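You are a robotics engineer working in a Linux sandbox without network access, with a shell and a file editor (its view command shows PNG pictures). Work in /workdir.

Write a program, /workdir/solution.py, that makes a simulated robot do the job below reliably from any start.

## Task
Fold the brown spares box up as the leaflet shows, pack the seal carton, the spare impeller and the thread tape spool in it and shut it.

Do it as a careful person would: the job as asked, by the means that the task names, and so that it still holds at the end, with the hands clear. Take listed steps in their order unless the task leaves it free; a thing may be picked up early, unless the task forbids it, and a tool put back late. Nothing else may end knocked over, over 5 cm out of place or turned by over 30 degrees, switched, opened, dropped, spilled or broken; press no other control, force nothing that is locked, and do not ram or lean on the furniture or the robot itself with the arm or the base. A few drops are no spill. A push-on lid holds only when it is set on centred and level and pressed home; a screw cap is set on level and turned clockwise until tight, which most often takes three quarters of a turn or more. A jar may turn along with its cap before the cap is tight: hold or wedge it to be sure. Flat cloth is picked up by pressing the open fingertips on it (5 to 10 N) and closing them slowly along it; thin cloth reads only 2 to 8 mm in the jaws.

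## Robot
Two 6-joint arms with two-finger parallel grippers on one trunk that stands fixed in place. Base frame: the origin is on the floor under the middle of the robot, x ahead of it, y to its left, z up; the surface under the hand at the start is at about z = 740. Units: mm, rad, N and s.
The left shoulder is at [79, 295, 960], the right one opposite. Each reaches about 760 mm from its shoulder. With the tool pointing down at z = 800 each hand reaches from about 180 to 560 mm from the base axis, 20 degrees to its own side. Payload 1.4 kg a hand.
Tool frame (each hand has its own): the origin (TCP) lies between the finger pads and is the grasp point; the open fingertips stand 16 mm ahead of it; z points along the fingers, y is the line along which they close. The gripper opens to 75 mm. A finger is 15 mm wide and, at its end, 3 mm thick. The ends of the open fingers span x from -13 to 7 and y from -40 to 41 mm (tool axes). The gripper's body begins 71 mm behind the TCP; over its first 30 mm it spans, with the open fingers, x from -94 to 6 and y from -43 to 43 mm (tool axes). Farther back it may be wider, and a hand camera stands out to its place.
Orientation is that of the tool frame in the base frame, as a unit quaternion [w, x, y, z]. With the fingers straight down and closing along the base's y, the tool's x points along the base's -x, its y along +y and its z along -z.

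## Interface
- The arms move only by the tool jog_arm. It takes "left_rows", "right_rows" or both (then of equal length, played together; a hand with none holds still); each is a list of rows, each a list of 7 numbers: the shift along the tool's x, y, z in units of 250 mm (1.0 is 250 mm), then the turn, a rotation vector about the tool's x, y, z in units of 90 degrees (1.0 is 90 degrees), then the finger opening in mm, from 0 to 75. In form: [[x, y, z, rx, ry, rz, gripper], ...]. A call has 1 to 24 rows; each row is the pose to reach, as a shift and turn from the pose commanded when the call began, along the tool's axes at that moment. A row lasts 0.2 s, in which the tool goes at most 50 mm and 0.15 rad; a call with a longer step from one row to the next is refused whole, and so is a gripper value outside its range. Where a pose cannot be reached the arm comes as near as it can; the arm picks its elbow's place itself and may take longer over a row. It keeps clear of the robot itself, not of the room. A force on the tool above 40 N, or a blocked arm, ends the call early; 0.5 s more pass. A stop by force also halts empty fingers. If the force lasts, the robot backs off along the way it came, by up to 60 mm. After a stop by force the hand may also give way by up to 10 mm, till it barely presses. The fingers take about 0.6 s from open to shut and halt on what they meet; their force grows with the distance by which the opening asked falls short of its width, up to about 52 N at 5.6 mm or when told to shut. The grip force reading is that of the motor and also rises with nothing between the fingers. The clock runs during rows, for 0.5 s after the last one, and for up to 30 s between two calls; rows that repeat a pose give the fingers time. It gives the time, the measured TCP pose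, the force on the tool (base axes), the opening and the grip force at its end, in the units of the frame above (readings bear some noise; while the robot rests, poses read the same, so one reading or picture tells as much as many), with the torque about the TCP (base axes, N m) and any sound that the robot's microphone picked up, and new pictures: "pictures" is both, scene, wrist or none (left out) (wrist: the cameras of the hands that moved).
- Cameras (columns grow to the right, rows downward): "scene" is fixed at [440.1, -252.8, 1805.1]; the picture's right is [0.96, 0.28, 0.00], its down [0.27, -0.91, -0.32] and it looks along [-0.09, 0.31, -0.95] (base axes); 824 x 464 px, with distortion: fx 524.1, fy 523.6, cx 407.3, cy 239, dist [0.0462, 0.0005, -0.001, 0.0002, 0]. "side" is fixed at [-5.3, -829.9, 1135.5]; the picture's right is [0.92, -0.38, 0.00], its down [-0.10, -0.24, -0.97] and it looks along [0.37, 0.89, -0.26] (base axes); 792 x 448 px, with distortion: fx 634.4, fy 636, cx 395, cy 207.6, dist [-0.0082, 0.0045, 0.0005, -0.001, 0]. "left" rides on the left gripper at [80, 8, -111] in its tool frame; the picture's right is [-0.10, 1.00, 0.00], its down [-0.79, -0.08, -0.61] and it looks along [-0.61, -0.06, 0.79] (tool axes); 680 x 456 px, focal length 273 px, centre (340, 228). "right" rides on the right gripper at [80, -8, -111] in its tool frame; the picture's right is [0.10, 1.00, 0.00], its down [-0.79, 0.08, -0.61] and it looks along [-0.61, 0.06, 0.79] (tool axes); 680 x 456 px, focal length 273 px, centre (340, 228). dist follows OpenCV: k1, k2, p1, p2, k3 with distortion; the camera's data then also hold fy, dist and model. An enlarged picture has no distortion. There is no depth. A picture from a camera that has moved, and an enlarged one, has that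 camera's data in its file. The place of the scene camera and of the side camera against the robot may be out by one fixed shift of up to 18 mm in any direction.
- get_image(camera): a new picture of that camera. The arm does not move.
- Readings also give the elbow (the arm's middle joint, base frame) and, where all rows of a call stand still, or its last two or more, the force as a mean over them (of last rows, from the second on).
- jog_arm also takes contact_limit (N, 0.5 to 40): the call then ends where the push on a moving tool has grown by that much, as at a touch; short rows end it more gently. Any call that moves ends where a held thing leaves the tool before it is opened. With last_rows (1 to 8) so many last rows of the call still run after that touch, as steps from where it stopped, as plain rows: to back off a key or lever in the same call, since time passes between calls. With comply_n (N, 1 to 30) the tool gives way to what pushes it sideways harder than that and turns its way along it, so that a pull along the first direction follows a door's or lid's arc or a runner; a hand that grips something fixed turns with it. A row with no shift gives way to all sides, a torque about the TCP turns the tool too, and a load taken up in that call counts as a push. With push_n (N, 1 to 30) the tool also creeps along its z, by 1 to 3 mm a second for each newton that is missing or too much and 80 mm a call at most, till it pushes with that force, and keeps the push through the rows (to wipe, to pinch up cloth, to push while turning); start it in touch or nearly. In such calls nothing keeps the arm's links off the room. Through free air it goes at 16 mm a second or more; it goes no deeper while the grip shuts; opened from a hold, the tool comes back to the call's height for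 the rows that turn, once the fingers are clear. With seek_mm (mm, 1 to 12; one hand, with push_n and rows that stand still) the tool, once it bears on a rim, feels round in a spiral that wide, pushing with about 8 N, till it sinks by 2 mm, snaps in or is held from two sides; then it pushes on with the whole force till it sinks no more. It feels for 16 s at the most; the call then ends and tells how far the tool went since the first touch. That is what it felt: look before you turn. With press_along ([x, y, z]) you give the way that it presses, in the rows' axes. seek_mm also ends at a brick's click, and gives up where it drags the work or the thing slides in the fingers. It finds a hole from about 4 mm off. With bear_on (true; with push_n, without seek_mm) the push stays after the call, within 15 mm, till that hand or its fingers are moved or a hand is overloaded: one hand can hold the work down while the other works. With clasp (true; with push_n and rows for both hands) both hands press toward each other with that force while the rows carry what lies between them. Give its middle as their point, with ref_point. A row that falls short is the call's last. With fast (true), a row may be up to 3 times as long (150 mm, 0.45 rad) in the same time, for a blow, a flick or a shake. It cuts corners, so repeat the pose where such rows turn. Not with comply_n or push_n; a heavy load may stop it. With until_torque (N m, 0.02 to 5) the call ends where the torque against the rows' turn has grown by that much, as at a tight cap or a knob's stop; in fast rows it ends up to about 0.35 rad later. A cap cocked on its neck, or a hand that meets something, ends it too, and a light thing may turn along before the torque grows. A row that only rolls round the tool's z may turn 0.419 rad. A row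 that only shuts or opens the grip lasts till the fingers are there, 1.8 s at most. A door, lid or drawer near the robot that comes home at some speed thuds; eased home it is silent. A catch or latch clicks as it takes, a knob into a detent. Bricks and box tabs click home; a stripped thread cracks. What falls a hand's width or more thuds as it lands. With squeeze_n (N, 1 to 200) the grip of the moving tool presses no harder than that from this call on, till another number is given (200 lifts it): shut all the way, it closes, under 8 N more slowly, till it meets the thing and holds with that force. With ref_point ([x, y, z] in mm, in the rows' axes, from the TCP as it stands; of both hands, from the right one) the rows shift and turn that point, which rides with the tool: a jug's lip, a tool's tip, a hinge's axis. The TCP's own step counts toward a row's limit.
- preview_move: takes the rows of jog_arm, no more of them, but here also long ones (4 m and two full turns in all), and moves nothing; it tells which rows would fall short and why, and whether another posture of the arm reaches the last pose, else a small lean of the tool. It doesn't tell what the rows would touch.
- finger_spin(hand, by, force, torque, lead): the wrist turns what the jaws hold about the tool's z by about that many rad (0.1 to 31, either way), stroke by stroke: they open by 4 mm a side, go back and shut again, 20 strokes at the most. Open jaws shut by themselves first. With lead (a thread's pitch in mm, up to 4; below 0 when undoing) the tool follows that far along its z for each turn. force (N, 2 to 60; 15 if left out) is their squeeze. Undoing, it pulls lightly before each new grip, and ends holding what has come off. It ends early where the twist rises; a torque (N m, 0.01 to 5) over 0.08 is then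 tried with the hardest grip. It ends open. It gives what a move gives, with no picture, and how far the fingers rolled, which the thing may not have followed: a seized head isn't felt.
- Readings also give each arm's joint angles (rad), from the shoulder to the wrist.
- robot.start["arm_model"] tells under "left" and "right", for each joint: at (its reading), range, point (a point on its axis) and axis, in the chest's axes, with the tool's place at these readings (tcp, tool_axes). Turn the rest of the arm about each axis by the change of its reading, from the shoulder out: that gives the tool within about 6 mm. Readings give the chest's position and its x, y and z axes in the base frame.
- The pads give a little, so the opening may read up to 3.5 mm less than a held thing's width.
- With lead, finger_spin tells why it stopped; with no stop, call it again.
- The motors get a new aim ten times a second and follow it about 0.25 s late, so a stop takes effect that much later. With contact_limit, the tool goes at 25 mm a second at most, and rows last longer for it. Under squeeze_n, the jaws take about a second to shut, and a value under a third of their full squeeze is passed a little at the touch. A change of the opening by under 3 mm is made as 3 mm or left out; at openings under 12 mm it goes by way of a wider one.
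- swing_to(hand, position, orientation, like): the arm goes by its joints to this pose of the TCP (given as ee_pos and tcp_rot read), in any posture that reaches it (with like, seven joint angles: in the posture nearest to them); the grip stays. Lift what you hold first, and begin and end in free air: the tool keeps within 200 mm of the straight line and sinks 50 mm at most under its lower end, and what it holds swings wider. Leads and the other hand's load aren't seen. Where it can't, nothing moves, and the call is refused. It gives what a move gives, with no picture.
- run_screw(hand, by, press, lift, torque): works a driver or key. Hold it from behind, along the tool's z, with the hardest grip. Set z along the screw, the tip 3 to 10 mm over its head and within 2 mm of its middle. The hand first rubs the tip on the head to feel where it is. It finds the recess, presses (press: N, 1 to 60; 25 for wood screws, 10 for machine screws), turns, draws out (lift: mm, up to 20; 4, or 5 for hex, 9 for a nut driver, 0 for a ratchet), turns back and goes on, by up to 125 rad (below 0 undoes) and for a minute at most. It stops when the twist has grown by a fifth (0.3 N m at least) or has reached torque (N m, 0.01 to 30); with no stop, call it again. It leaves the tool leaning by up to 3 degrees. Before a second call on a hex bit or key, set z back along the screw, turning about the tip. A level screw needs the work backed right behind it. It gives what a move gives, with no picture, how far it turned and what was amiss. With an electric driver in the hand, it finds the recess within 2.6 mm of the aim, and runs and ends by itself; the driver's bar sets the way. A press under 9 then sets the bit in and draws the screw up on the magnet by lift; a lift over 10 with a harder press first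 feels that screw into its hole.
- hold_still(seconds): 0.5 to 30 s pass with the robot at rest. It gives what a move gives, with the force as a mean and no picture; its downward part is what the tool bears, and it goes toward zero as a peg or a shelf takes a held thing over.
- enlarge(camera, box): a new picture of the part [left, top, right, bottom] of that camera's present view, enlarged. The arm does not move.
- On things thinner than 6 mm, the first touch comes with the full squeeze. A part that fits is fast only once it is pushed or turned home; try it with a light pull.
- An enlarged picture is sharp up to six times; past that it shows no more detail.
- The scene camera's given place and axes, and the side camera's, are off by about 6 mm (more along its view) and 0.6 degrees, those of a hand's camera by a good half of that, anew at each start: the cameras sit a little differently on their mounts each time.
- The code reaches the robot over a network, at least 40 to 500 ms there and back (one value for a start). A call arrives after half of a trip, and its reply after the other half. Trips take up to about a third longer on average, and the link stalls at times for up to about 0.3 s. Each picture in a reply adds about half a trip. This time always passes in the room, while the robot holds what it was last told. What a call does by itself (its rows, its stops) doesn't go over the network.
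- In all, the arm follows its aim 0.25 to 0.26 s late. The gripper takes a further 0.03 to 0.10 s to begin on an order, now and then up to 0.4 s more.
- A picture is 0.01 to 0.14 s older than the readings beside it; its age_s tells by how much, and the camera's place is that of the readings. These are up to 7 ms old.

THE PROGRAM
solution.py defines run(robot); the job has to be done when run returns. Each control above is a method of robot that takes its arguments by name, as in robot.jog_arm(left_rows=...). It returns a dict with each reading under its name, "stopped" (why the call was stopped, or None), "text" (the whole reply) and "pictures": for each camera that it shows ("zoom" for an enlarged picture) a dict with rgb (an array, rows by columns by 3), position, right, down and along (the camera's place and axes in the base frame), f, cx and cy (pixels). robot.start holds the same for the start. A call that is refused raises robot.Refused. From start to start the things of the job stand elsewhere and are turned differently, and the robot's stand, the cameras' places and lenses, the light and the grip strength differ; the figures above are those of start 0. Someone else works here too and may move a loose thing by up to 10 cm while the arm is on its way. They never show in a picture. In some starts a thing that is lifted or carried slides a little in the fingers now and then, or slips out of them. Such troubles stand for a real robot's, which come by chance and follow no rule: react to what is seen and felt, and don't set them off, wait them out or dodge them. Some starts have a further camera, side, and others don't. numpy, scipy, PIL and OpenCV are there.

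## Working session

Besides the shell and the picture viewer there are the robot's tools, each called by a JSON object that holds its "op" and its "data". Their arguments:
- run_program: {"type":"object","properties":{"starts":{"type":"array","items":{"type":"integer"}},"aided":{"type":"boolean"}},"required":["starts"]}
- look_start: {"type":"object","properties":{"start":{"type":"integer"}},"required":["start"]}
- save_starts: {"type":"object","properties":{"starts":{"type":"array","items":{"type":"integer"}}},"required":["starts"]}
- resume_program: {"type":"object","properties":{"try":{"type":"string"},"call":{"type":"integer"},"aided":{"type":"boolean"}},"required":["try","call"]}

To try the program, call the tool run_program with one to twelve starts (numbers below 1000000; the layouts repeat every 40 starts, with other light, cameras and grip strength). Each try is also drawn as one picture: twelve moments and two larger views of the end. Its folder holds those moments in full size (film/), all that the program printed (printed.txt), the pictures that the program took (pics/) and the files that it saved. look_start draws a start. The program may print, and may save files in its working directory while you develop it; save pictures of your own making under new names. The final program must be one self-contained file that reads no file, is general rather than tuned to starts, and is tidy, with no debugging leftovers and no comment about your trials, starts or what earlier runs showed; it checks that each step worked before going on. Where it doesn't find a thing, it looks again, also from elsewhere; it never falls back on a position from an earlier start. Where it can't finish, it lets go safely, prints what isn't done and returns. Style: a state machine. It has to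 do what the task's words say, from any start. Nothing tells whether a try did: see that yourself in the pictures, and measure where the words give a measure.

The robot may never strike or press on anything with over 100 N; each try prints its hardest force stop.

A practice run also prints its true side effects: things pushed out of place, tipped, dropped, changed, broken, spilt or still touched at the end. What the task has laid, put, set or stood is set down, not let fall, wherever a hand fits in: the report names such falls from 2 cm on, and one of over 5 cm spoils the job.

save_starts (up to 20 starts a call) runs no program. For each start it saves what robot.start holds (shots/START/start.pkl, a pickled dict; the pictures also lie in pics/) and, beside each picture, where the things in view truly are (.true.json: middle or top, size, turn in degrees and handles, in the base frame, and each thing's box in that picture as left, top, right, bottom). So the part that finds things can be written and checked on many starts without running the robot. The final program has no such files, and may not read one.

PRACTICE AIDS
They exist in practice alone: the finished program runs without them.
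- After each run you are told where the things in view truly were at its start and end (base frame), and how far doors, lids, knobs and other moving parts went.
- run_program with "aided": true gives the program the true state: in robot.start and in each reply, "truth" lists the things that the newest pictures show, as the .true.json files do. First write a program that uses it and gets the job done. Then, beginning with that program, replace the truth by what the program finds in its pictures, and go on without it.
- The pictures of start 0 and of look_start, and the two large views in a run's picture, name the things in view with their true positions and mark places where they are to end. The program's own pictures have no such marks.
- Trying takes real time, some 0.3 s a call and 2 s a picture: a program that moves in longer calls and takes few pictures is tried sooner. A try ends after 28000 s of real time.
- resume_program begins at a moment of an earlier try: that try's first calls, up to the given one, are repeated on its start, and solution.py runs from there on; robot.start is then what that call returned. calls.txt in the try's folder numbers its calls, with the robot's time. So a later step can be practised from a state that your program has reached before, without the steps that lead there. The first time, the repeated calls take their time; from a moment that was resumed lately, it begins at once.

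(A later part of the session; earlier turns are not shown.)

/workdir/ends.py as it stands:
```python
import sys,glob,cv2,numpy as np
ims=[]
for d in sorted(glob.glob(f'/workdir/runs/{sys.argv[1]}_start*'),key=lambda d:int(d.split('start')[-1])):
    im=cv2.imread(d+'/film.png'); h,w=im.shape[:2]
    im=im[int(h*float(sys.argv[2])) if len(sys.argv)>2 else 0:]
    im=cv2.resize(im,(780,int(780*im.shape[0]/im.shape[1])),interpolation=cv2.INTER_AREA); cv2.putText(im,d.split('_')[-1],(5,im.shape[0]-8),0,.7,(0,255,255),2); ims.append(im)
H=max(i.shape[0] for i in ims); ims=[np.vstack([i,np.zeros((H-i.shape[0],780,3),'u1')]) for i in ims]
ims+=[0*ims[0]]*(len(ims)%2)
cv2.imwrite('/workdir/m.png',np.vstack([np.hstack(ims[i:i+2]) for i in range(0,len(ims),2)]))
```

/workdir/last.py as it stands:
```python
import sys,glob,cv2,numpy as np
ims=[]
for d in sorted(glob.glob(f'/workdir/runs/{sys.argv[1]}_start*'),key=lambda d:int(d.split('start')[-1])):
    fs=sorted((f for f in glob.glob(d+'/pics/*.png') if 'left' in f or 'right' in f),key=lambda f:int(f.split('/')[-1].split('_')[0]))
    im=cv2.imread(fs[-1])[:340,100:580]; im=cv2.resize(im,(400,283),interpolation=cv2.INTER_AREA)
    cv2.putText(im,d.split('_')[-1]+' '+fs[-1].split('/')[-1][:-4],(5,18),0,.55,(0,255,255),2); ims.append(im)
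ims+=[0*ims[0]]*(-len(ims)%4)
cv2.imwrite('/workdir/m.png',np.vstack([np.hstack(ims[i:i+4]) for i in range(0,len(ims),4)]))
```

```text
truly, at the start (base frame, mm): brown spares box middle [474.0, 76.0, 741.0], turned 25.0 degrees; seal carton middle [387.0, -149.0, 752.0], turned 52.0 degrees; brown spares box inside top [473.0, 78.0, 743.0], turned 25.0 degrees; spare impeller middle [560.0, -182.0, 751.0], turned 113.0 degrees; thread tape spool middle [431.0, -344.0, 749.0], turned 14.0 degrees; brown spares box left front ear middle [409.0, -55.0, 741.0], turned to 0.0 degrees (shut 90.0, open 0.0); brown spares box left back ear middle [332.0, 113.0, 742.0], turned to 0.0 degrees (shut 90.0, open 0.0); brown spares box left side middle [370.0, 29.0, 741.0], turned to 0.0 degrees (shut 90.0, open 0.0); brown spares box left lid wing middle [303.0, 203.0, 742.0], turned to 0.0 degrees (shut 90.0, open 0.0); brown spares box inner wall middle [539.0, -65.0, 741.0], turned to 0.0 degrees (shut 90.0, open 0.0); brown spares box back wall middle [435.0, 162.0, 742.0], turned to 0.0 degrees (shut 90.0, open 0.0); brown spares box wall top middle [526.0, -37.0, 741.0], turned to 0.0 degrees (shut 90.0, open 0.0); brown spares box front wall middle [513.0, -9.0, 741.0], turned to -0.0 degrees (shut 90.0, open 0.0); brown spares box lid middle [398.0, 243.0, 742.0], turned to -0.0 degrees (shut 90.0, open 0.0); brown spares box lid flap middle [363.0, 320.0, 741.0], turned to 0.0 degrees (shut 90.0, open 0.0); brown spares box right back ear middle [539.0, 208.0, 741.0], turned to 0.0 degrees (shut 90.0, open 0.0)
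truly, at the end (base frame, mm): brown spares box middle [417.0, 28.0, 741.0], turned -163.0 degrees; seal carton middle [465.0, 52.0, 755.0], turned 109.0 degrees; brown spares box inside top [418.0, 27.0, 743.0], turned -163.0 degrees; spare impeller middle [434.0, -5.0, 754.0], turned -50.0 degrees; thread tape spool middle [376.0, 23.0, 752.0], turned 120.0 degrees; brown spares box wall top middle [399.0, 89.0, 797.0], turned to 80.0 degrees (shut 90.0, open 0.0); brown spares box front wall middle [398.0, 92.0, 769.0], turned to 89.6 degrees (shut 90.0, open 0.0); brown spares box right front ear middle [344.0, 72.0, 769.0], turned to 89.6 degrees (shut 90.0, open 0.0); brown spares box inner wall middle [400.0, 85.0, 771.0], turned to 99.1 degrees (shut 90.0, open 0.0)
truly, parts that move: brown spares box left front ear turns from 90 (shut) to 0 (open) degrees: 0 at the start, -23.4 to 148 on the way, 89.6 at the end; brown spares box left back ear turns from 90 (shut) to 0 (open) degrees: 0 at the start, -23.6 to 147.6 on the way, 90 at the end; brown spares box left side turns from 90 (shut) to 0 (open) degrees: 0 at the start, 0 to 146.4 on the way, 89.1 at the end; brown spares box left lid wing turns from 90 (shut) to 0 (open) degrees: 0 at the start, 0 to 147.5 on the way, 87.8 at the end; brown spares box inner wall turns from 90 (shut) to 0 (open) degrees: 0 at the start, 0 to 109.8 on the way, 99.1 at the end; brown spares box back wall turns from 90 (shut) to 0 (open) degrees: 0 at the start, -2.2 to 90.4 on the way, 87.8 at the end; brown spares box wall top turns from 90 (shut) to 0 (open) degrees: 0 at the start, -1.4 to 97.7 on the way, 80 at the end; brown spares box front wall turns from 90 (shut) to 0 (open) degrees: -0 at the start, -1.5 to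 90.5 on the way, 89.6 at the end
The box is folded, packed and shut.

start 363: the program ran to its end; ended at 1922 s after 743 calls; force stops 0; side effects: none; picture: runs/123_start363/film.png
truly, at the start (base frame, mm): brown spares box middle [381.0, 243.0, 741.0], turned 158.0 degrees; seal carton middle [512.0, 16.0, 752.0], turned 56.0 degrees; brown spares box inside top [380.0, 241.0, 743.0], turned 158.0 degrees; spare impeller middle [319.0, -114.0, 751.0], turned -46.0 degrees; thread tape spool middle [477.0, -163.0, 749.0], turned -96.0 degrees; brown spares box lid flap middle [278.0, -5.0, 741.0], turned to -0.0 degrees (shut 90.0, open 0.0); brown spares box back wall middle [345.0, 155.0, 741.0], turned to -0.0 degrees (shut 90.0, open 0.0); brown spares box lid middle [311.0, 73.0, 741.0], turned to -0.0 degrees (shut 90.0, open 0.0); brown spares box right back ear middle [240.0, 201.0, 741.0], turned to 0.0 degrees (shut 90.0, open 0.0); brown spares box right lid wing middle [215.0, 110.0, 741.0], turned to 0.0 degrees (shut 90.0, open 0.0); brown spares box left lid wing middle [404.0, 31.0, 741.0], turned to 0.0 degrees (shut 90.0, open 0.0); brown spares box right side middle [275.0, 286.0, 741.0], turned to -0.0 degrees (shut 90.0, open 0.0); brown spares box left back ear middle [451.0, 113.0, 741.0], turned to 0.0 degrees (shut 90.0, open 0.0); brown spares box left side middle [486.0, 199.0, 741.0], turned to -0.0 degrees (shut 90.0, open 0.0); brown spares box front wall middle [417.0, 330.0, 741.0], turned to -0.0 degrees (shut 90.0, open 0.0); brown spares box right front ear middle [311.0, 372.0, 741.0], turned to -0.0 degrees (shut 90.0, open 0.0)
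truly, at the end (base frame, mm): brown spares box middle [366.0, 42.0, 741.0], turned -9.0 degrees; seal carton middle [308.0, 40.0, 755.0], turned 81.0 degrees; brown spares box inside top [366.0, 43.0, 743.0], turned -9.0 degrees; spare impeller middle [363.0, 69.0, 754.0], turned 22.0 degrees; thread tape spool middle [405.0, 19.0, 752.0], turned -43.0 degrees; brown spares box left back ear middle [319.0, 113.0, 769.0], turned to 89.5 degrees (shut 90.0, open 0.0); brown spares box back wall middle [377.0, 108.0, 769.0], turned to 87.8 degrees (shut 90.0, open 0.0); brown spares box left lid wing middle [285.0, 60.0, 773.0], turned to 88.7 degrees (shut 90.0, open 0.0); brown spares box left side middle [280.0, 55.0, 769.0], turned to 89.7 degrees (shut 90.0, open 0.0)
truly, parts that move: brown spares box lid flap turns from 90 (shut) to 0 (open) degrees: -0 at the start, -0 to 119.6 on the way, 85.2 at the end; brown spares box back wall turns from 90 (shut) to 0 (open) degrees: -0 at the start, -1.3 to 90.4 on the way, 87.8 at the end; brown spares box lid turns from 90 (shut) to 0 (open) degrees: -0 at the start, -2.6 to 94.6 on the way, 94.6 at the end; brown spares box right back ear turns from 90 (shut) to 0 (open) degrees: 0 at the start, -23.9 to 147.5 on the way, 89.5 at the end; brown spares box right lid wing turns from 90 (shut) to 0 (open) degrees: 0 at the start, 0 to 149.8 on the way, 88.8 at the end; brown spares box left lid wing turns from 90 (shut) to 0 (open) degrees: 0 at the start, 0 to 149.2 on the way, 88.7 at the end; brown spares box right side turns from 90 (shut) to 0 (open) degrees: -0 at the start, -0 to 146.5 on the way, 89.7 at the end; brown spares box left back ear turns from 90 (shut) to 0 (open) degrees: 0 at the start, -30.2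 to 147.8 on the way, 89.5 at the end
While standing the sides up: the left hand falls short of where it was sent.
The box is folded, packed and shut.

start 364: the program ran to its end; ended at 1763 s after 625 calls; force stops 0; side effects: none; picture: runs/123_start364/film.png
truly, at the start (base frame, mm): brown spares box middle [525.0, 82.0, 741.0], turned 18.0 degrees; seal carton middle [351.0, -108.0, 752.0], turned 77.0 degrees; brown spares box inside top [525.0, 83.0, 743.0], turned 18.0 degrees; spare impeller middle [495.0, -154.0, 751.0], turned -84.0 degrees; thread tape spool middle [377.0, -282.0, 749.0], turned -39.0 degrees; brown spares box left back ear middle [388.0, 135.0, 741.0], turned to 0.0 degrees (shut 90.0, open 0.0); brown spares box left side middle [417.0, 46.0, 741.0], turned to -0.0 degrees (shut 90.0, open 0.0); brown spares box left front ear middle [445.0, -42.0, 741.0], turned to -0.0 degrees (shut 90.0, open 0.0); brown spares box left lid wing middle [371.0, 227.0, 741.0], turned to 0.0 degrees (shut 90.0, open 0.0); brown spares box back wall middle [496.0, 171.0, 741.0], turned to -0.0 degrees (shut 90.0, open 0.0); brown spares box inner wall middle [573.0, -67.0, 741.0], turned to -0.0 degrees (shut 90.0, open 0.0); brown spares box wall top middle [564.0, -38.0, 741.0], turned to -0.0 degrees (shut 90.0, open 0.0); brown spares box front wall middle [554.0, -8.0, 741.0], turned to -0.0 degrees (shut 90.0, open 0.0); brown spares box lid middle [469.0, 256.0, 741.0], turned to -0.0 degrees (shut 90.0, open 0.0); brown spares box lid flap middle [443.0, 336.0, 741.0], turned to -0.0 degrees (shut 90.0, open 0.0)
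truly, at the end (base frame, mm): brown spares box middle [409.0, 22.0, 741.0], turned -18.0 degrees; seal carton middle [358.0, 32.0, 755.0], turned -108.0 degrees; brown spares box inside top [410.0, 24.0, 743.0], turned -18.0 degrees; spare impeller middle [412.0, 51.0, 754.0], turned -105.0 degrees; thread tape spool middle [447.0, 0.0, 752.0], turned 30.0 degrees; brown spares box left back ear middle [375.0, 100.0, 769.0], turned to 89.5 degrees (shut 90.0, open 0.0)
truly, parts that move: brown spares box left back ear turns from 90 (shut) to 0 (open) degrees: 0 at the start, -22.7 to 147.4 on the way, 89.5 at the end; brown spares box left side turns from 90 (shut) to 0 (open) degrees: -0 at the start, -0 to 146.1 on the way, 89.7 at the end; brown spares box left front ear turns from 90 (shut) to 0 (open) degrees: -0 at the start, -22.5 to 148.3 on the way, 89.6 at the end; brown spares box left lid wing turns from 90 (shut) to 0 (open) degrees: 0 at the start, 0 to 149.7 on the way, 89 at the end; brown spares box back wall turns from 90 (shut) to 0 (open) degrees: -0 at the start, -1.1 to 90.5 on the way, 87.8 at the end; brown spares box inner wall turns from 90 (shut) to 0 (open) degrees: -0 at the start, -0 to 108.8 on the way, 99.7 at the end; brown spares box wall top turns from 90 (shut) to 0 (open) degrees: -0 at the start, -1 to 97.5 on the way, 79.4 at the end; brown spares box front wall turns from 90 (shut) to 0 (open) degrees: -0 at the start, -2.8 to 90.6 on the way, 89.6 at the end
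The box is folded, packed and shut.
```

```bash
cd /workdir && python ends.py 123 .62 && cp m.png m1.png && python last.py 123
```

```text
(no output)
```

View /workdir/m.png

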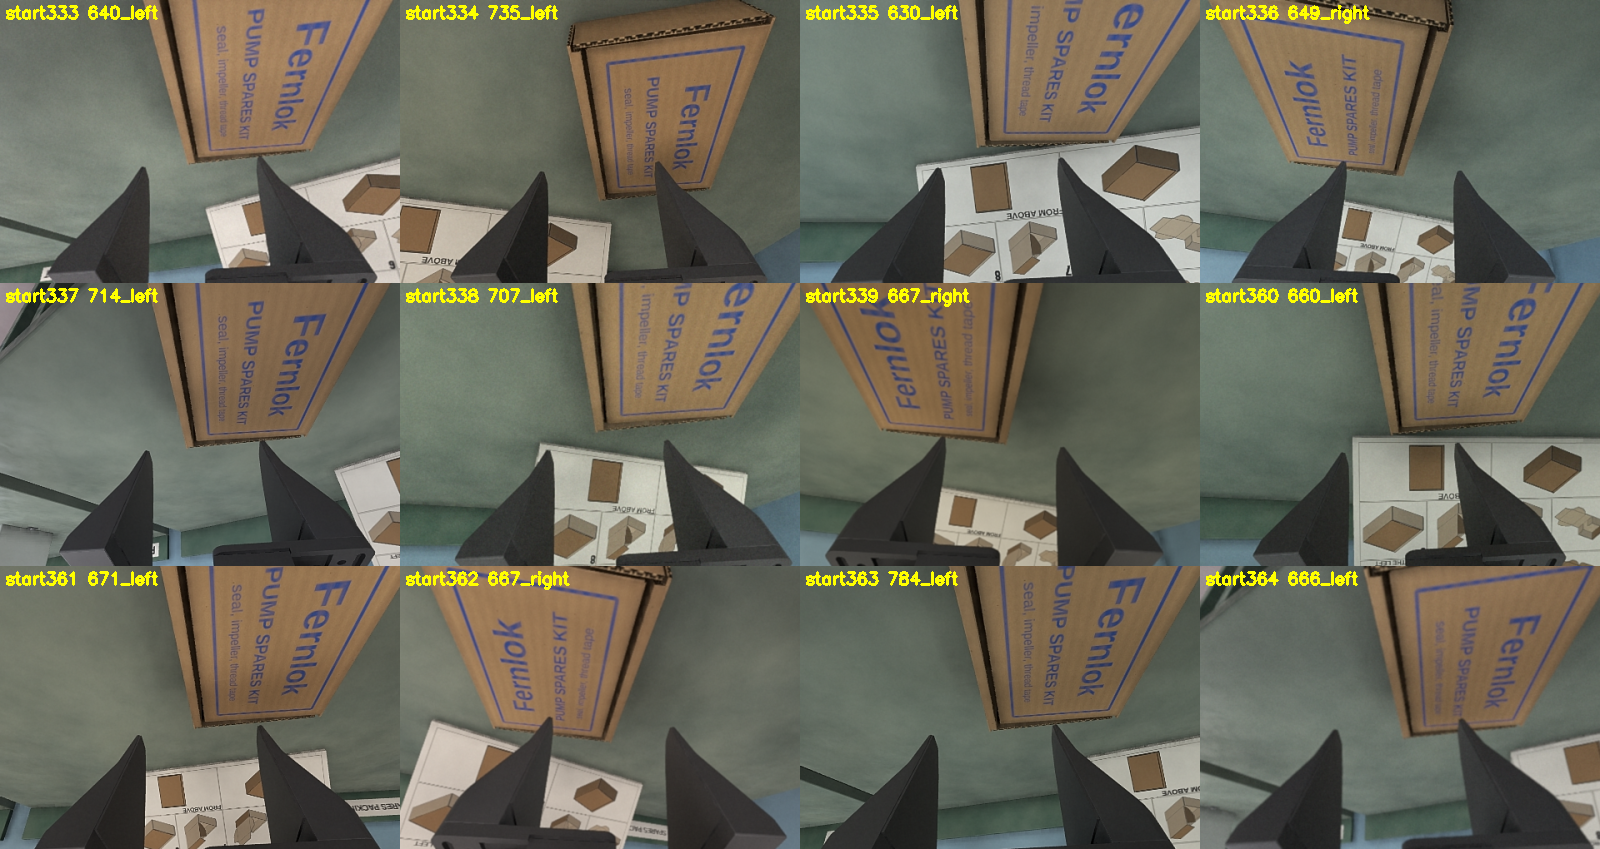

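View /workdir/m1.png

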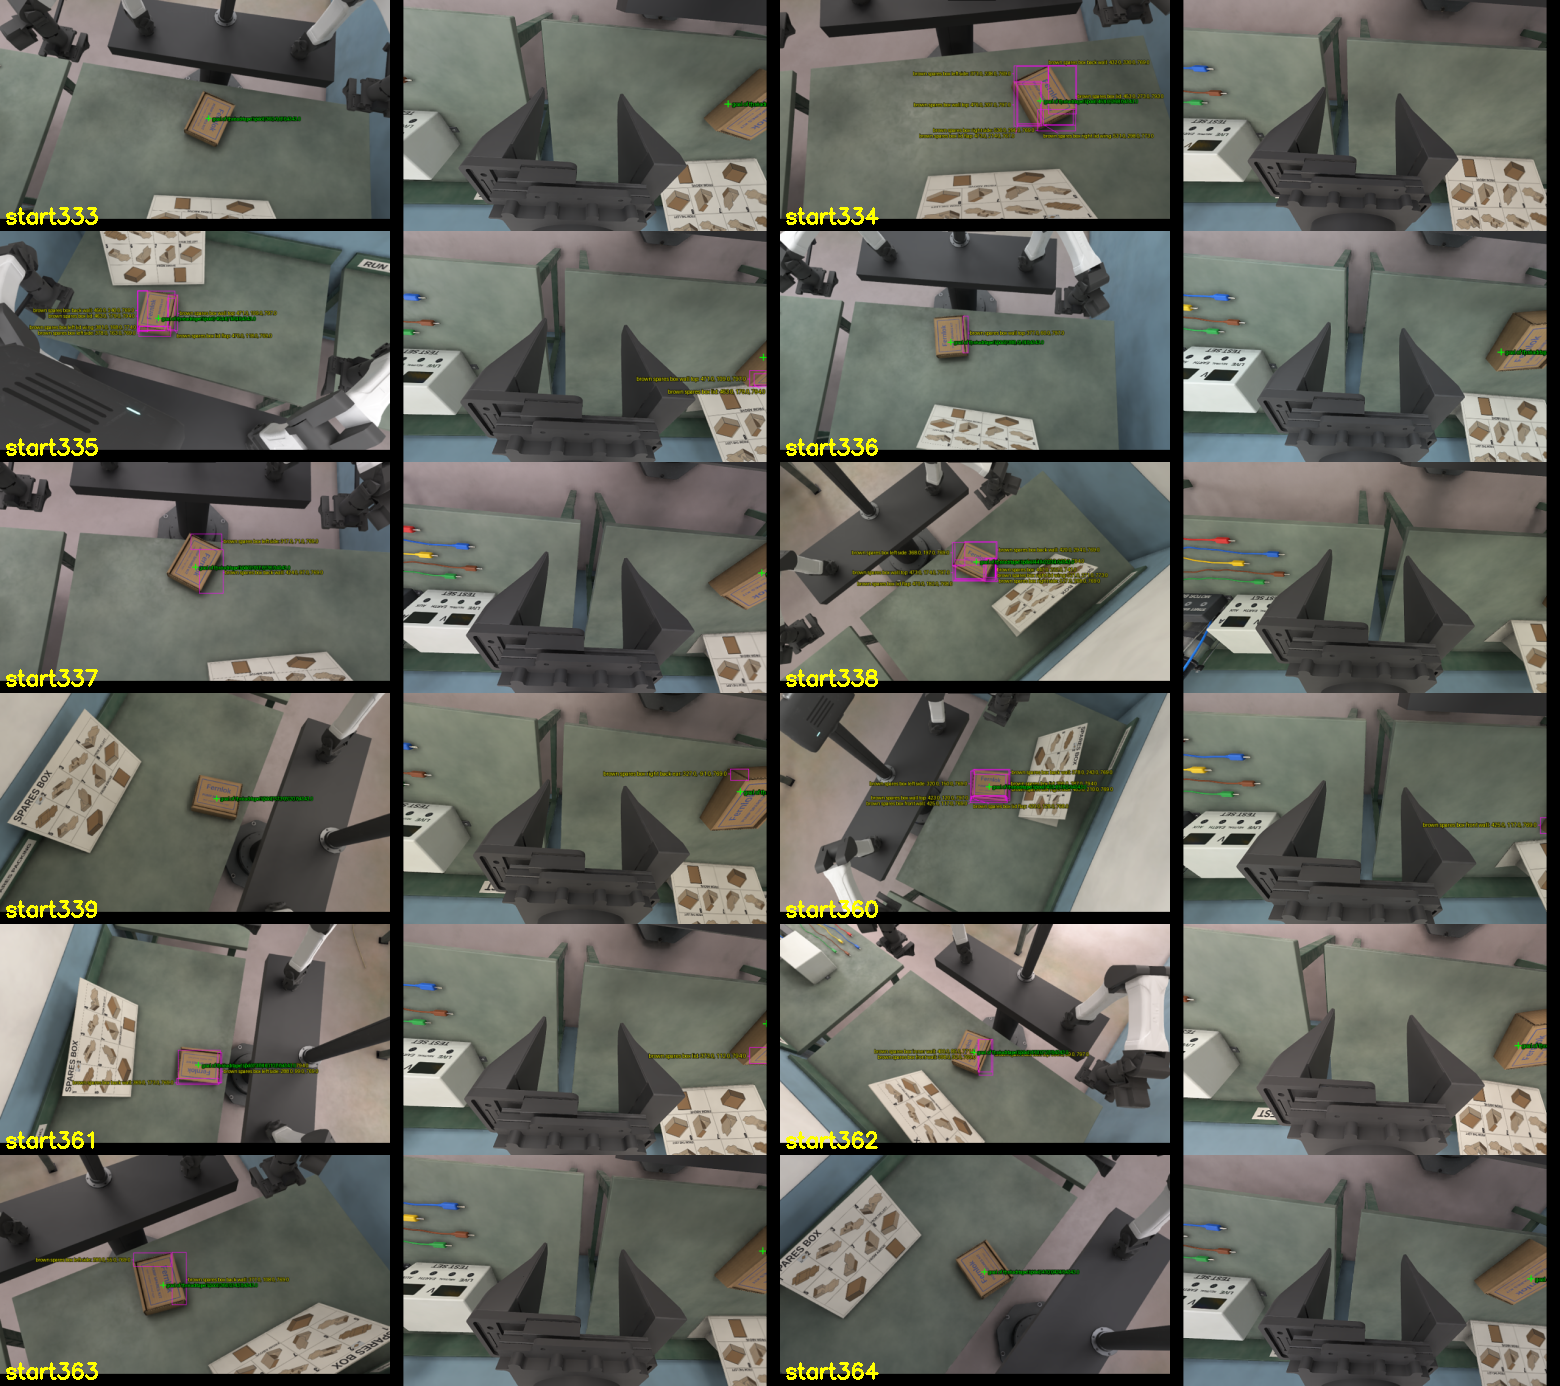

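{"op": "run_program", "data": {"starts": [340,341,342,343,344,345,346,350,365,366,367,368], "aided": false}}

```text
start 340: the program ran to its end; ended at 1661 s after 689 calls; force stops 0; side effects: none; picture: runs/124_start340/film.png
truly, at the start (base frame, mm): brown spares box middle [404.0, 52.0, 741.0], turned -30.0 degrees; seal carton middle [444.0, -282.0, 752.0], turned -57.0 degrees; brown spares box inside top [404.0, 54.0, 743.0], turned -30.0 degrees; spare impeller middle [439.0, -189.0, 751.0], turned -46.0 degrees; thread tape spool middle [626.0, -231.0, 749.0], turned 117.0 degrees; brown spares box left front ear middle [258.0, 30.0, 741.0], turned to -0.0 degrees (shut 90.0, open 0.0); brown spares box left side middle [305.0, 110.0, 741.0], turned to -0.0 degrees (shut 90.0, open 0.0); brown spares box front wall middle [356.0, -29.0, 741.0], turned to -0.0 degrees (shut 90.0, open 0.0); brown spares box wall top middle [340.0, -56.0, 741.0], turned to -0.0 degrees (shut 90.0, open 0.0); brown spares box left back ear middle [352.0, 190.0, 741.0], turned to 0.0 degrees (shut 90.0, open 0.0); brown spares box inner wall middle [325.0, -82.0, 741.0], turned to -0.0 degrees (shut 90.0, open 0.0); brown spares box back wall middle [451.0, 134.0, 741.0], turned to -0.0 degrees (shut 90.0, open 0.0); brown spares box right front ear middle [455.0, -85.0, 741.0], turned to -0.0 degrees (shut 90.0, open 0.0); brown spares box right side middle [502.0, -6.0, 741.0], turned to -0.0 degrees (shut 90.0, open 0.0); brown spares box left lid wing middle [410.0, 265.0, 741.0], turned to 0.0 degrees (shut 90.0, open 0.0); brown spares box lid middle [497.0, 210.0, 741.0], turned to -0.0 degrees (shut 90.0, open 0.0)
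truly, at the end (base frame, mm): brown spares box middle [384.0, -38.0, 741.0], turned -177.0 degrees; seal carton middle [438.0, -23.0, 755.0], turned 91.0 degrees; brown spares box inside top [384.0, -40.0, 743.0], turned -177.0 degrees; spare impeller middle [390.0, -64.0, 754.0], turned 138.0 degrees; thread tape spool middle [337.0, -29.0, 752.0], turned -75.0 degrees; brown spares box right back ear middle [331.0, -105.0, 769.0], turned to 89.5 degrees (shut 90.0, open 0.0); brown spares box back wall middle [388.0, -105.0, 769.0], turned to 88.6 degrees (shut 90.0, open 0.0)
truly, parts that move: brown spares box left front ear turns from 90 (shut) to 0 (open) degrees: -0 at the start, -23.5 to 148.6 on the way, 89.6 at the end; brown spares box left side turns from 90 (shut) to 0 (open) degrees: -0 at the start, -0 to 146.4 on the way, 89.7 at the end; brown spares box front wall turns from 90 (shut) to 0 (open) degrees: -0 at the start, -0.8 to 90.5 on the way, 89.6 at the end; brown spares box wall top turns from 90 (shut) to 0 (open) degrees: -0 at the start, -1.4 to 97.7 on the way, 80.1 at the end; brown spares box left back ear turns from 90 (shut) to 0 (open) degrees: 0 at the start, -23.7 to 147.8 on the way, 89.5 at the end; brown spares box inner wall turns from 90 (shut) to 0 (open) degrees: -0 at the start, -0 to 108.1 on the way, 99 at the end; brown spares box back wall turns from 90 (shut) to 0 (open) degrees: -0 at the start, -1.3 to 90.4 on the way, 88.6 at the end; brown spares box right front ear turns from 90 (shut) to 0 (open) degrees: -0 at the start, -22.3 to 147.7 on the way, 89.6 at the end
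While standing the sides up: the box does not look as expected.
The box is folded, packed and shut.

start 341: the program ran to its end; ended at 1655 s after 645 calls; force stops 0; side effects: none; picture: runs/124_start341/film.png
truly, at the start (base frame, mm): brown spares box middle [356.0, 90.0, 741.0], turned -17.0 degrees; seal carton middle [531.0, -127.0, 752.0], turned 56.0 degrees; brown spares box inside top [357.0, 91.0, 743.0], turned -17.0 degrees; spare impeller middle [320.0, -154.0, 751.0], turned -41.0 degrees; thread tape spool middle [411.0, -160.0, 749.0], turned -79.0 degrees; brown spares box front wall middle [329.0, -1.0, 741.0], turned to -0.0 degrees (shut 90.0, open 0.0); brown spares box left side middle [247.0, 122.0, 741.0], turned to -0.0 degrees (shut 90.0, open 0.0); brown spares box wall top middle [321.0, -30.0, 741.0], turned to -0.0 degrees (shut 90.0, open 0.0); brown spares box back wall middle [383.0, 180.0, 741.0], turned to -0.0 degrees (shut 90.0, open 0.0); brown spares box left front ear middle [221.0, 33.0, 741.0], turned to -0.0 degrees (shut 90.0, open 0.0); brown spares box inner wall middle [312.0, -60.0, 741.0], turned to -0.0 degrees (shut 90.0, open 0.0); brown spares box right side middle [466.0, 57.0, 741.0], turned to -0.0 degrees (shut 90.0, open 0.0); brown spares box left back ear middle [274.0, 211.0, 741.0], turned to 0.0 degrees (shut 90.0, open 0.0); brown spares box right front ear middle [439.0, -32.0, 741.0], turned to -0.0 degrees (shut 90.0, open 0.0); brown spares box right back ear middle [492.0, 146.0, 741.0], turned to 0.0 degrees (shut 90.0, open 0.0); brown spares box lid middle [409.0, 265.0, 741.0], turned to -0.0 degrees (shut 90.0, open 0.0)
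truly, at the end (base frame, mm): brown spares box middle [385.0, 5.0, 741.0], turned -12.0 degrees; seal carton middle [334.0, 4.0, 755.0], turned 78.0 degrees; brown spares box inside top [385.0, 7.0, 743.0], turned -12.0 degrees; spare impeller middle [387.0, 37.0, 754.0], turned 23.0 degrees; thread tape spool middle [426.0, -16.0, 752.0], turned -90.0 degrees; brown spares box left back ear middle [343.0, 80.0, 769.0], turned to 89.5 degrees (shut 90.0, open 0.0)
truly, parts that move: brown spares box front wall turns from 90 (shut) to 0 (open) degrees: -0 at the start, -2.3 to 90.4 on the way, 89.6 at the end; brown spares box left side turns from 90 (shut) to 0 (open) degrees: -0 at the start, -0 to 146.2 on the way, 89.7 at the end; brown spares box wall top turns from 90 (shut) to 0 (open) degrees: -0 at the start, -1.5 to 97.4 on the way, 79.8 at the end; brown spares box back wall turns from 90 (shut) to 0 (open) degrees: -0 at the start, -0.9 to 90.4 on the way, 87.8 at the end; brown spares box left front ear turns from 90 (shut) to 0 (open) degrees: -0 at the start, -22.9 to 147.8 on the way, 89.6 at the end; brown spares box inner wall turns from 90 (shut) to 0 (open) degrees: -0 at the start, -0.2 to 108.9 on the way, 99.3 at the end; brown spares box right side turns from 90 (shut) to 0 (open) degrees: -0 at the start, -0 to 149.1 on the way, 89.7 at the end; brown spares box left back ear turns from 90 (shut) to 0 (open) degrees: 0 at the start, -23.1 to 147.7 on the way, 89.5 at the end
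While standing the sides up: the box does not look as expected.
While standing the sides up: the box does not look as expected.
While packing the parts: the thread tape spool is not between the fingers.
The box is folded, packed and shut.

start 342: the program ran to its end; ended at 1601 s after 654 calls; force stops 0; side effects: none; picture: runs/124_start342/film.png
truly, at the start (base frame, mm): brown spares box middle [375.0, 21.0, 741.0], turned 53.0 degrees; seal carton middle [209.0, -237.0, 752.0], turned 107.0 degrees; brown spares box inside top [373.0, 22.0, 743.0], turned 53.0 degrees; spare impeller middle [352.0, -373.0, 751.0], turned -49.0 degrees; thread tape spool middle [541.0, -218.0, 749.0], turned 7.0 degrees; brown spares box back wall middle [299.0, 77.0, 741.0], turned to -0.0 degrees (shut 90.0, open 0.0); brown spares box left back ear middle [232.0, -16.0, 741.0], turned to 0.0 degrees (shut 90.0, open 0.0); brown spares box lid middle [228.0, 130.0, 741.0], turned to -0.0 degrees (shut 90.0, open 0.0); brown spares box left lid wing middle [164.0, 50.0, 741.0], turned to 0.0 degrees (shut 90.0, open 0.0); brown spares box left side middle [306.0, -71.0, 741.0], turned to -0.0 degrees (shut 90.0, open 0.0); brown spares box right back ear middle [368.0, 167.0, 741.0], turned to 0.0 degrees (shut 90.0, open 0.0); brown spares box right lid wing middle [286.0, 214.0, 741.0], turned to 0.0 degrees (shut 90.0, open 0.0); brown spares box lid flap middle [160.0, 180.0, 741.0], turned to 0.0 degrees (shut 90.0, open 0.0); brown spares box right side middle [443.0, 112.0, 741.0], turned to -0.0 degrees (shut 90.0, open 0.0); brown spares box left front ear middle [381.0, -126.0, 741.0], turned to -0.0 degrees (shut 90.0, open 0.0);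 brown spares box front wall middle [450.0, -36.0, 741.0], turned to -0.0 degrees (shut 90.0, open 0.0)
truly, at the end (base frame, mm): brown spares box middle [424.0, 0.0, 741.0], turned -164.0 degrees; seal carton middle [473.0, 23.0, 755.0], turned 106.0 degrees; brown spares box inside top [424.0, -2.0, 743.0], turned -164.0 degrees; spare impeller middle [436.0, -23.0, 754.0], turned 134.0 degrees; thread tape spool middle [378.0, -1.0, 752.0], turned -81.0 degrees; brown spares box wall top middle [406.0, 61.0, 797.0], turned to 80.6 degrees (shut 90.0, open 0.0)
truly, parts that move: brown spares box back wall turns from 90 (shut) to 0 (open) degrees: -0 at the start, -0.8 to 90.4 on the way, 87.8 at the end; brown spares box left back ear turns from 90 (shut) to 0 (open) degrees: 0 at the start, -24 to 147.3 on the way, 90 at the end; brown spares box lid turns from 90 (shut) to 0 (open) degrees: -0 at the start, -2.9 to 94.3 on the way, 94.3 at the end; brown spares box left lid wing turns from 90 (shut) to 0 (open) degrees: 0 at the start, 0 to 149.3 on the way, 88.8 at the end; brown spares box left side turns from 90 (shut) to 0 (open) degrees: -0 at the start, -0 to 146.5 on the way, 88.7 at the end; brown spares box right back ear turns from 90 (shut) to 0 (open) degrees: 0 at the start, -24.6 to 147.3 on the way, 89.5 at the end; brown spares box right lid wing turns from 90 (shut) to 0 (open) degrees: 0 at the start, 0 to 150.1 on the way, 88.5 at the end; brown spares box lid flap turns from 90 (shut) to 0 (open) degrees: 0 at the start, 0 to 121.9 on the way, 85.5 at the end
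While standing the sides up: the left hand cannot reach [366.  23. 759.].
The box is folded, packed and shut.

start 343: the program ran to its end; ended at 1609 s after 620 calls; force stops 0; side effects: none; picture: runs/124_start343/film.png
truly, at the start (base frame, mm): brown spares box middle [446.0, 151.0, 741.0], turned -26.0 degrees; seal carton middle [529.0, -100.0, 752.0], turned -119.0 degrees; brown spares box inside top [447.0, 153.0, 743.0], turned -26.0 degrees; spare impeller middle [600.0, 0.0, 751.0], turned -1.0 degrees; thread tape spool middle [344.0, -114.0, 749.0], turned 172.0 degrees; brown spares box left side middle [343.0, 201.0, 741.0], turned to -0.0 degrees (shut 90.0, open 0.0); brown spares box left front ear middle [303.0, 118.0, 741.0], turned to -0.0 degrees (shut 90.0, open 0.0); brown spares box left back ear middle [384.0, 284.0, 741.0], turned to 0.0 degrees (shut 90.0, open 0.0); brown spares box front wall middle [405.0, 66.0, 741.0], turned to -0.0 degrees (shut 90.0, open 0.0); brown spares box back wall middle [487.0, 236.0, 741.0], turned to -0.0 degrees (shut 90.0, open 0.0); brown spares box inner wall middle [378.0, 11.0, 741.0], turned to -0.0 degrees (shut 90.0, open 0.0); brown spares box wall top middle [392.0, 39.0, 741.0], turned to -0.0 degrees (shut 90.0, open 0.0); brown spares box left lid wing middle [435.0, 364.0, 741.0], turned to 0.0 degrees (shut 90.0, open 0.0); brown spares box lid middle [526.0, 316.0, 741.0], turned to -0.0 degrees (shut 90.0, open 0.0); brown spares box right side middle [549.0, 102.0, 741.0], turned to -0.0 degrees (shut 90.0, open 0.0); brown spares box right front ear middle [508.0, 18.0, 741.0], turned to -0.0 degrees (shut 90.0, open 0.0)
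truly, at the end (base frame, mm): brown spares box middle [404.0, 58.0, 741.0], turned -155.0 degrees; seal carton middle [448.0, 86.0, 755.0], turned 116.0 degrees; brown spares box inside top [405.0, 57.0, 743.0], turned -155.0 degrees; spare impeller middle [425.0, 33.0, 754.0], turned -155.0 degrees; thread tape spool middle [361.0, 52.0, 752.0], turned 6.0 degrees; brown spares box wall top middle [377.0, 116.0, 797.0], turned to 80.4 degrees (shut 90.0, open 0.0); brown spares box front wall middle [376.0, 119.0, 769.0], turned to 89.6 degrees (shut 90.0, open 0.0); brown spares box left front ear middle [429.0, 140.0, 769.0], turned to 89.6 degrees (shut 90.0, open 0.0); brown spares box inner wall middle [379.0, 112.0, 770.0], turned to 98.7 degrees (shut 90.0, open 0.0); brown spares box lid flap middle [381.0, 108.0, 770.0], turned to 86.0 degrees (shut 90.0, open 0.0); brown spares box right front ear middle [325.0, 91.0, 769.0], turned to 89.6 degrees (shut 90.0, open 0.0)
truly, parts that move: brown spares box left side turns from 90 (shut) to 0 (open) degrees: -0 at the start, -0 to 146.6 on the way, 89.4 at the end; brown spares box left front ear turns from 90 (shut) to 0 (open) degrees: -0 at the start, -23.9 to 147.5 on the way, 89.6 at the end; brown spares box left back ear turns from 90 (shut) to 0 (open) degrees: 0 at the start, -24.2 to 148 on the way, 90 at the end; brown spares box front wall turns from 90 (shut) to 0 (open) degrees: -0 at the start, -1.5 to 90.5 on the way, 89.6 at the end; brown spares box back wall turns from 90 (shut) to 0 (open) degrees: -0 at the start, -1.2 to 90.4 on the way, 89.9 at the end; brown spares box inner wall turns from 90 (shut) to 0 (open) degrees: -0 at the start, -0 to 109.5 on the way, 98.7 at the end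; brown spares box wall top turns from 90 (shut) to 0 (open) degrees: -0 at the start, -1.5 to 97.8 on the way, 80.4 at the end; brown spares box left lid wing turns from 90 (shut) to 0 (open) degrees: 0 at the start, 0 to 148.8 on the way, 88.5 at the end
While packing the parts: the spare impeller is not between the fingers.
The box is folded, packed and shut.

start 344: the program ran to its end; ended at 2514 s after 1143 calls; force stops 0; side effects: sp tape on the floor; picture: runs/124_start344/film.png
truly, at the start (base frame, mm): brown spares box middle [374.0, 235.0, 741.0], turned -156.0 degrees; seal carton middle [261.0, 5.0, 752.0], turned 48.0 degrees; brown spares box inside top [374.0, 233.0, 743.0], turned -156.0 degrees; spare impeller middle [258.0, -147.0, 751.0], turned -9.0 degrees; thread tape spool middle [493.0, -109.0, 749.0], turned 67.0 degrees; brown spares box right side middle [269.0, 189.0, 741.0], turned to -0.0 degrees (shut 90.0, open 0.0); brown spares box back wall middle [411.0, 148.0, 741.0], turned to -0.0 degrees (shut 90.0, open 0.0); brown spares box right back ear middle [306.0, 104.0, 741.0], turned to 0.0 degrees (shut 90.0, open 0.0); brown spares box right lid wing middle [354.0, 23.0, 741.0], turned to 0.0 degrees (shut 90.0, open 0.0); brown spares box front wall middle [336.0, 321.0, 741.0], turned to -0.0 degrees (shut 90.0, open 0.0); brown spares box right front ear middle [232.0, 274.0, 741.0], turned to -0.0 degrees (shut 90.0, open 0.0); brown spares box wall top middle [324.0, 349.0, 741.0], turned to -0.0 degrees (shut 90.0, open 0.0); brown spares box left side middle [478.0, 280.0, 741.0], turned to -0.0 degrees (shut 90.0, open 0.0); brown spares box lid middle [447.0, 67.0, 741.0], turned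 to -0.0 degrees (shut 90.0, open 0.0); brown spares box left back ear middle [515.0, 196.0, 741.0], turned to 0.0 degrees (shut 90.0, open 0.0); brown spares box inner wall middle [311.0, 377.0, 741.0], turned to -0.0 degrees (shut 90.0, open 0.0)
truly, at the end (base frame, mm): brown spares box middle [468.0, 63.0, 742.0], turned 168.0 degrees; seal carton middle [261.0, 5.0, 752.0], turned 48.0 degrees; brown spares box inside top [468.0, 62.0, 743.0], turned 168.0 degrees; spare impeller middle [258.0, -147.0, 751.0], turned -9.0 degrees; thread tape spool middle [461.0, -504.0, 9.0], turned 155.0 degrees; brown spares box lid flap middle [412.0, -199.0, 742.0], turned to 0.1 degrees (shut 90.0, open 0.0); brown spares box right front ear middle [424.0, 138.0, 770.0], turned to 88.1 degrees (shut 90.0, open 0.0); brown spares box wall top middle [489.0, 162.0, 788.0], turned to 33.1 degrees (shut 90.0, open 0.0); brown spares box right lid wing middle [329.0, -98.0, 742.0], turned to 0.4 degrees (shut 90.0, open 0.0); brown spares box inner wall middle [484.0, 138.0, 802.0], turned to 71.5 degrees (shut 90.0, open 0.0); brown spares box lid middle [430.0, -116.0, 741.0], turned to 0.0 degrees (shut 90.0, open 0.0)
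truly, parts that move: brown spares box right side turns from 90 (shut) to 0 (open) degrees: -0 at the start, -0 to 146.3 on the way, 87.6 at the end; brown spares box back wall turns from 90 (shut) to 0 (open) degrees: -0 at the start, -4.8 to 3.2 on the way, -0 at the end; brown spares box right back ear turns from 90 (shut) to 0 (open) degrees: 0 at the start, -23.3 to 148.2 on the way, 87 at the end; brown spares box right lid wing turns from 90 (shut) to 0 (open) degrees: 0 at the start, 0 to 0.9 on the way, 0.4 at the end; brown spares box front wall turns from 90 (shut) to 0 (open) degrees: -0 at the start, -2.8 to 90.5 on the way, 52 at the end; brown spares box right front ear turns from 90 (shut) to 0 (open) degrees: -0 at the start, -23 to 147.8 on the way, 88.1 at the end; brown spares box wall top turns from 90 (shut) to 0 (open) degrees: -0 at the start, -13 to 64 on the way, 33.1 at the end; brown spares box left side turns from 90 (shut) to 0 (open) degrees: -0 at the start, -0 to 148.6 on the way, 89 at the end
While rolling the front wall over the ears: the inner wall does not roll over.
Not done: rolling the front wall over the ears; raising the back wall; folding the wings and the flap; packing the parts; shutting the lid

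start 345: the program ran to its end; ended at 1602 s after 673 calls; force stops 0; side effects: none; picture: runs/124_start345/film.png
truly, at the start (base frame, mm): brown spares box middle [368.0, 178.0, 741.0], turned -23.0 degrees; seal carton middle [419.0, -62.0, 752.0], turned -112.0 degrees; brown spares box inside top [368.0, 180.0, 743.0], turned -23.0 degrees; spare impeller middle [338.0, -80.0, 751.0], turned 173.0 degrees; thread tape spool middle [380.0, -208.0, 749.0], turned -115.0 degrees; brown spares box inner wall middle [307.0, 35.0, 741.0], turned to -0.0 degrees (shut 90.0, open 0.0); brown spares box front wall middle [331.0, 91.0, 741.0], turned to -0.0 degrees (shut 90.0, open 0.0); brown spares box wall top middle [319.0, 63.0, 741.0], turned to -0.0 degrees (shut 90.0, open 0.0); brown spares box left front ear middle [226.0, 138.0, 741.0], turned to -0.0 degrees (shut 90.0, open 0.0); brown spares box left side middle [263.0, 223.0, 741.0], turned to -0.0 degrees (shut 90.0, open 0.0); brown spares box right front ear middle [436.0, 48.0, 741.0], turned to -0.0 degrees (shut 90.0, open 0.0); brown spares box back wall middle [404.0, 265.0, 741.0], turned to -0.0 degrees (shut 90.0, open 0.0); brown spares box right side middle [473.0, 134.0, 741.0], turned to -0.0 degrees (shut 90.0, open 0.0); brown spares box left back ear middle [299.0, 308.0, 741.0], turned to 0.0 degrees (shut 90.0, open 0.0); brown spares box right back ear middle [509.0, 219.0, 741.0], turned to 0.0 degrees (shut 90.0, open 0.0); brown spares box lid middle [439.0, 347.0, 741.0], turned to -0.0 degrees (shut 90.0, open 0.0)
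truly, at the end (base frame, mm): brown spares box middle [375.0, 81.0, 741.0], turned -26.0 degrees; seal carton middle [325.0, 96.0, 755.0], turned -117.0 degrees; brown spares box inside top [376.0, 83.0, 743.0], turned -26.0 degrees; spare impeller middle [384.0, 107.0, 754.0], turned -139.0 degrees; thread tape spool middle [410.0, 51.0, 752.0], turned -49.0 degrees; brown spares box left back ear middle [351.0, 163.0, 769.0], turned to 89.5 degrees (shut 90.0, open 0.0); brown spares box left lid wing middle [302.0, 121.0, 773.0], turned to 88.1 degrees (shut 90.0, open 0.0); brown spares box left side middle [297.0, 118.0, 769.0], turned to 89.7 degrees (shut 90.0, open 0.0); brown spares box back wall middle [404.0, 142.0, 769.0], turned to 88.9 degrees (shut 90.0, open 0.0); brown spares box lid middle [378.0, 87.0, 793.0], turned to 94.1 degrees (shut 90.0, open 0.0); brown spares box right back ear middle [454.0, 114.0, 769.0], turned to 89.5 degrees (shut 90.0, open 0.0)
truly, parts that move: brown spares box inner wall turns from 90 (shut) to 0 (open) degrees: -0 at the start, -0 to 109.3 on the way, 100.2 at the end; brown spares box front wall turns from 90 (shut) to 0 (open) degrees: -0 at the start, -1.7 to 90.5 on the way, 89.6 at the end; brown spares box wall top turns from 90 (shut) to 0 (open) degrees: -0 at the start, -1.4 to 97.9 on the way, 78.9 at the end; brown spares box left front ear turns from 90 (shut) to 0 (open) degrees: -0 at the start, -22.8 to 148.4 on the way, 89.6 at the end; brown spares box left side turns from 90 (shut) to 0 (open) degrees: -0 at the start, -0 to 146.2 on the way, 89.7 at the end; brown spares box right front ear turns from 90 (shut) to 0 (open) degrees: -0 at the start, -28.2 to 148 on the way, 89.6 at the end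; brown spares box back wall turns from 90 (shut) to 0 (open) degrees: -0 at the start, -1 to 90.4 on the way, 88.9 at the end; brown spares box right side turns from 90 (shut) to 0 (open) degrees: -0 at the start, -0 to 148.5 on the way, 89.7 at the end
While standing the sides up: the box does not look as expected.
While standing the sides up: the box does not look as expected.
The box is folded, packed and shut.

start 346: the program ran to its end; ended at 1542 s after 605 calls; force stops 0; side effects: none; picture: runs/124_start346/film.png
truly, at the start (base frame, mm): brown spares box middle [429.0, 34.0, 741.0], turned 32.0 degrees; seal carton middle [426.0, -248.0, 752.0], turned -145.0 degrees; brown spares box inside top [428.0, 35.0, 743.0], turned 32.0 degrees; spare impeller middle [584.0, -271.0, 751.0], turned -156.0 degrees; thread tape spool middle [306.0, -141.0, 749.0], turned 119.0 degrees; brown spares box left back ear middle [283.0, 52.0, 741.0], turned to 0.0 degrees (shut 90.0, open 0.0); brown spares box left lid wing middle [244.0, 138.0, 741.0], turned to 0.0 degrees (shut 90.0, open 0.0); brown spares box left side middle [332.0, -27.0, 741.0], turned to -0.0 degrees (shut 90.0, open 0.0); brown spares box back wall middle [379.0, 114.0, 741.0], turned to -0.0 degrees (shut 90.0, open 0.0); brown spares box lid middle [332.0, 189.0, 741.0], turned to -0.0 degrees (shut 90.0, open 0.0); brown spares box left front ear middle [381.0, -105.0, 741.0], turned to -0.0 degrees (shut 90.0, open 0.0); brown spares box lid flap middle [288.0, 261.0, 741.0], turned to -0.0 degrees (shut 90.0, open 0.0); brown spares box front wall middle [478.0, -47.0, 741.0], turned to -0.0 degrees (shut 90.0, open 0.0); brown spares box right back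 ear middle [477.0, 172.0, 741.0], turned to 0.0 degrees (shut 90.0, open 0.0); brown spares box right lid wing middle [418.0, 246.0, 741.0], turned to 0.0 degrees (shut 90.0, open 0.0); brown spares box wall top middle [495.0, -73.0, 741.0], turned to -0.0 degrees (shut 90.0, open 0.0)
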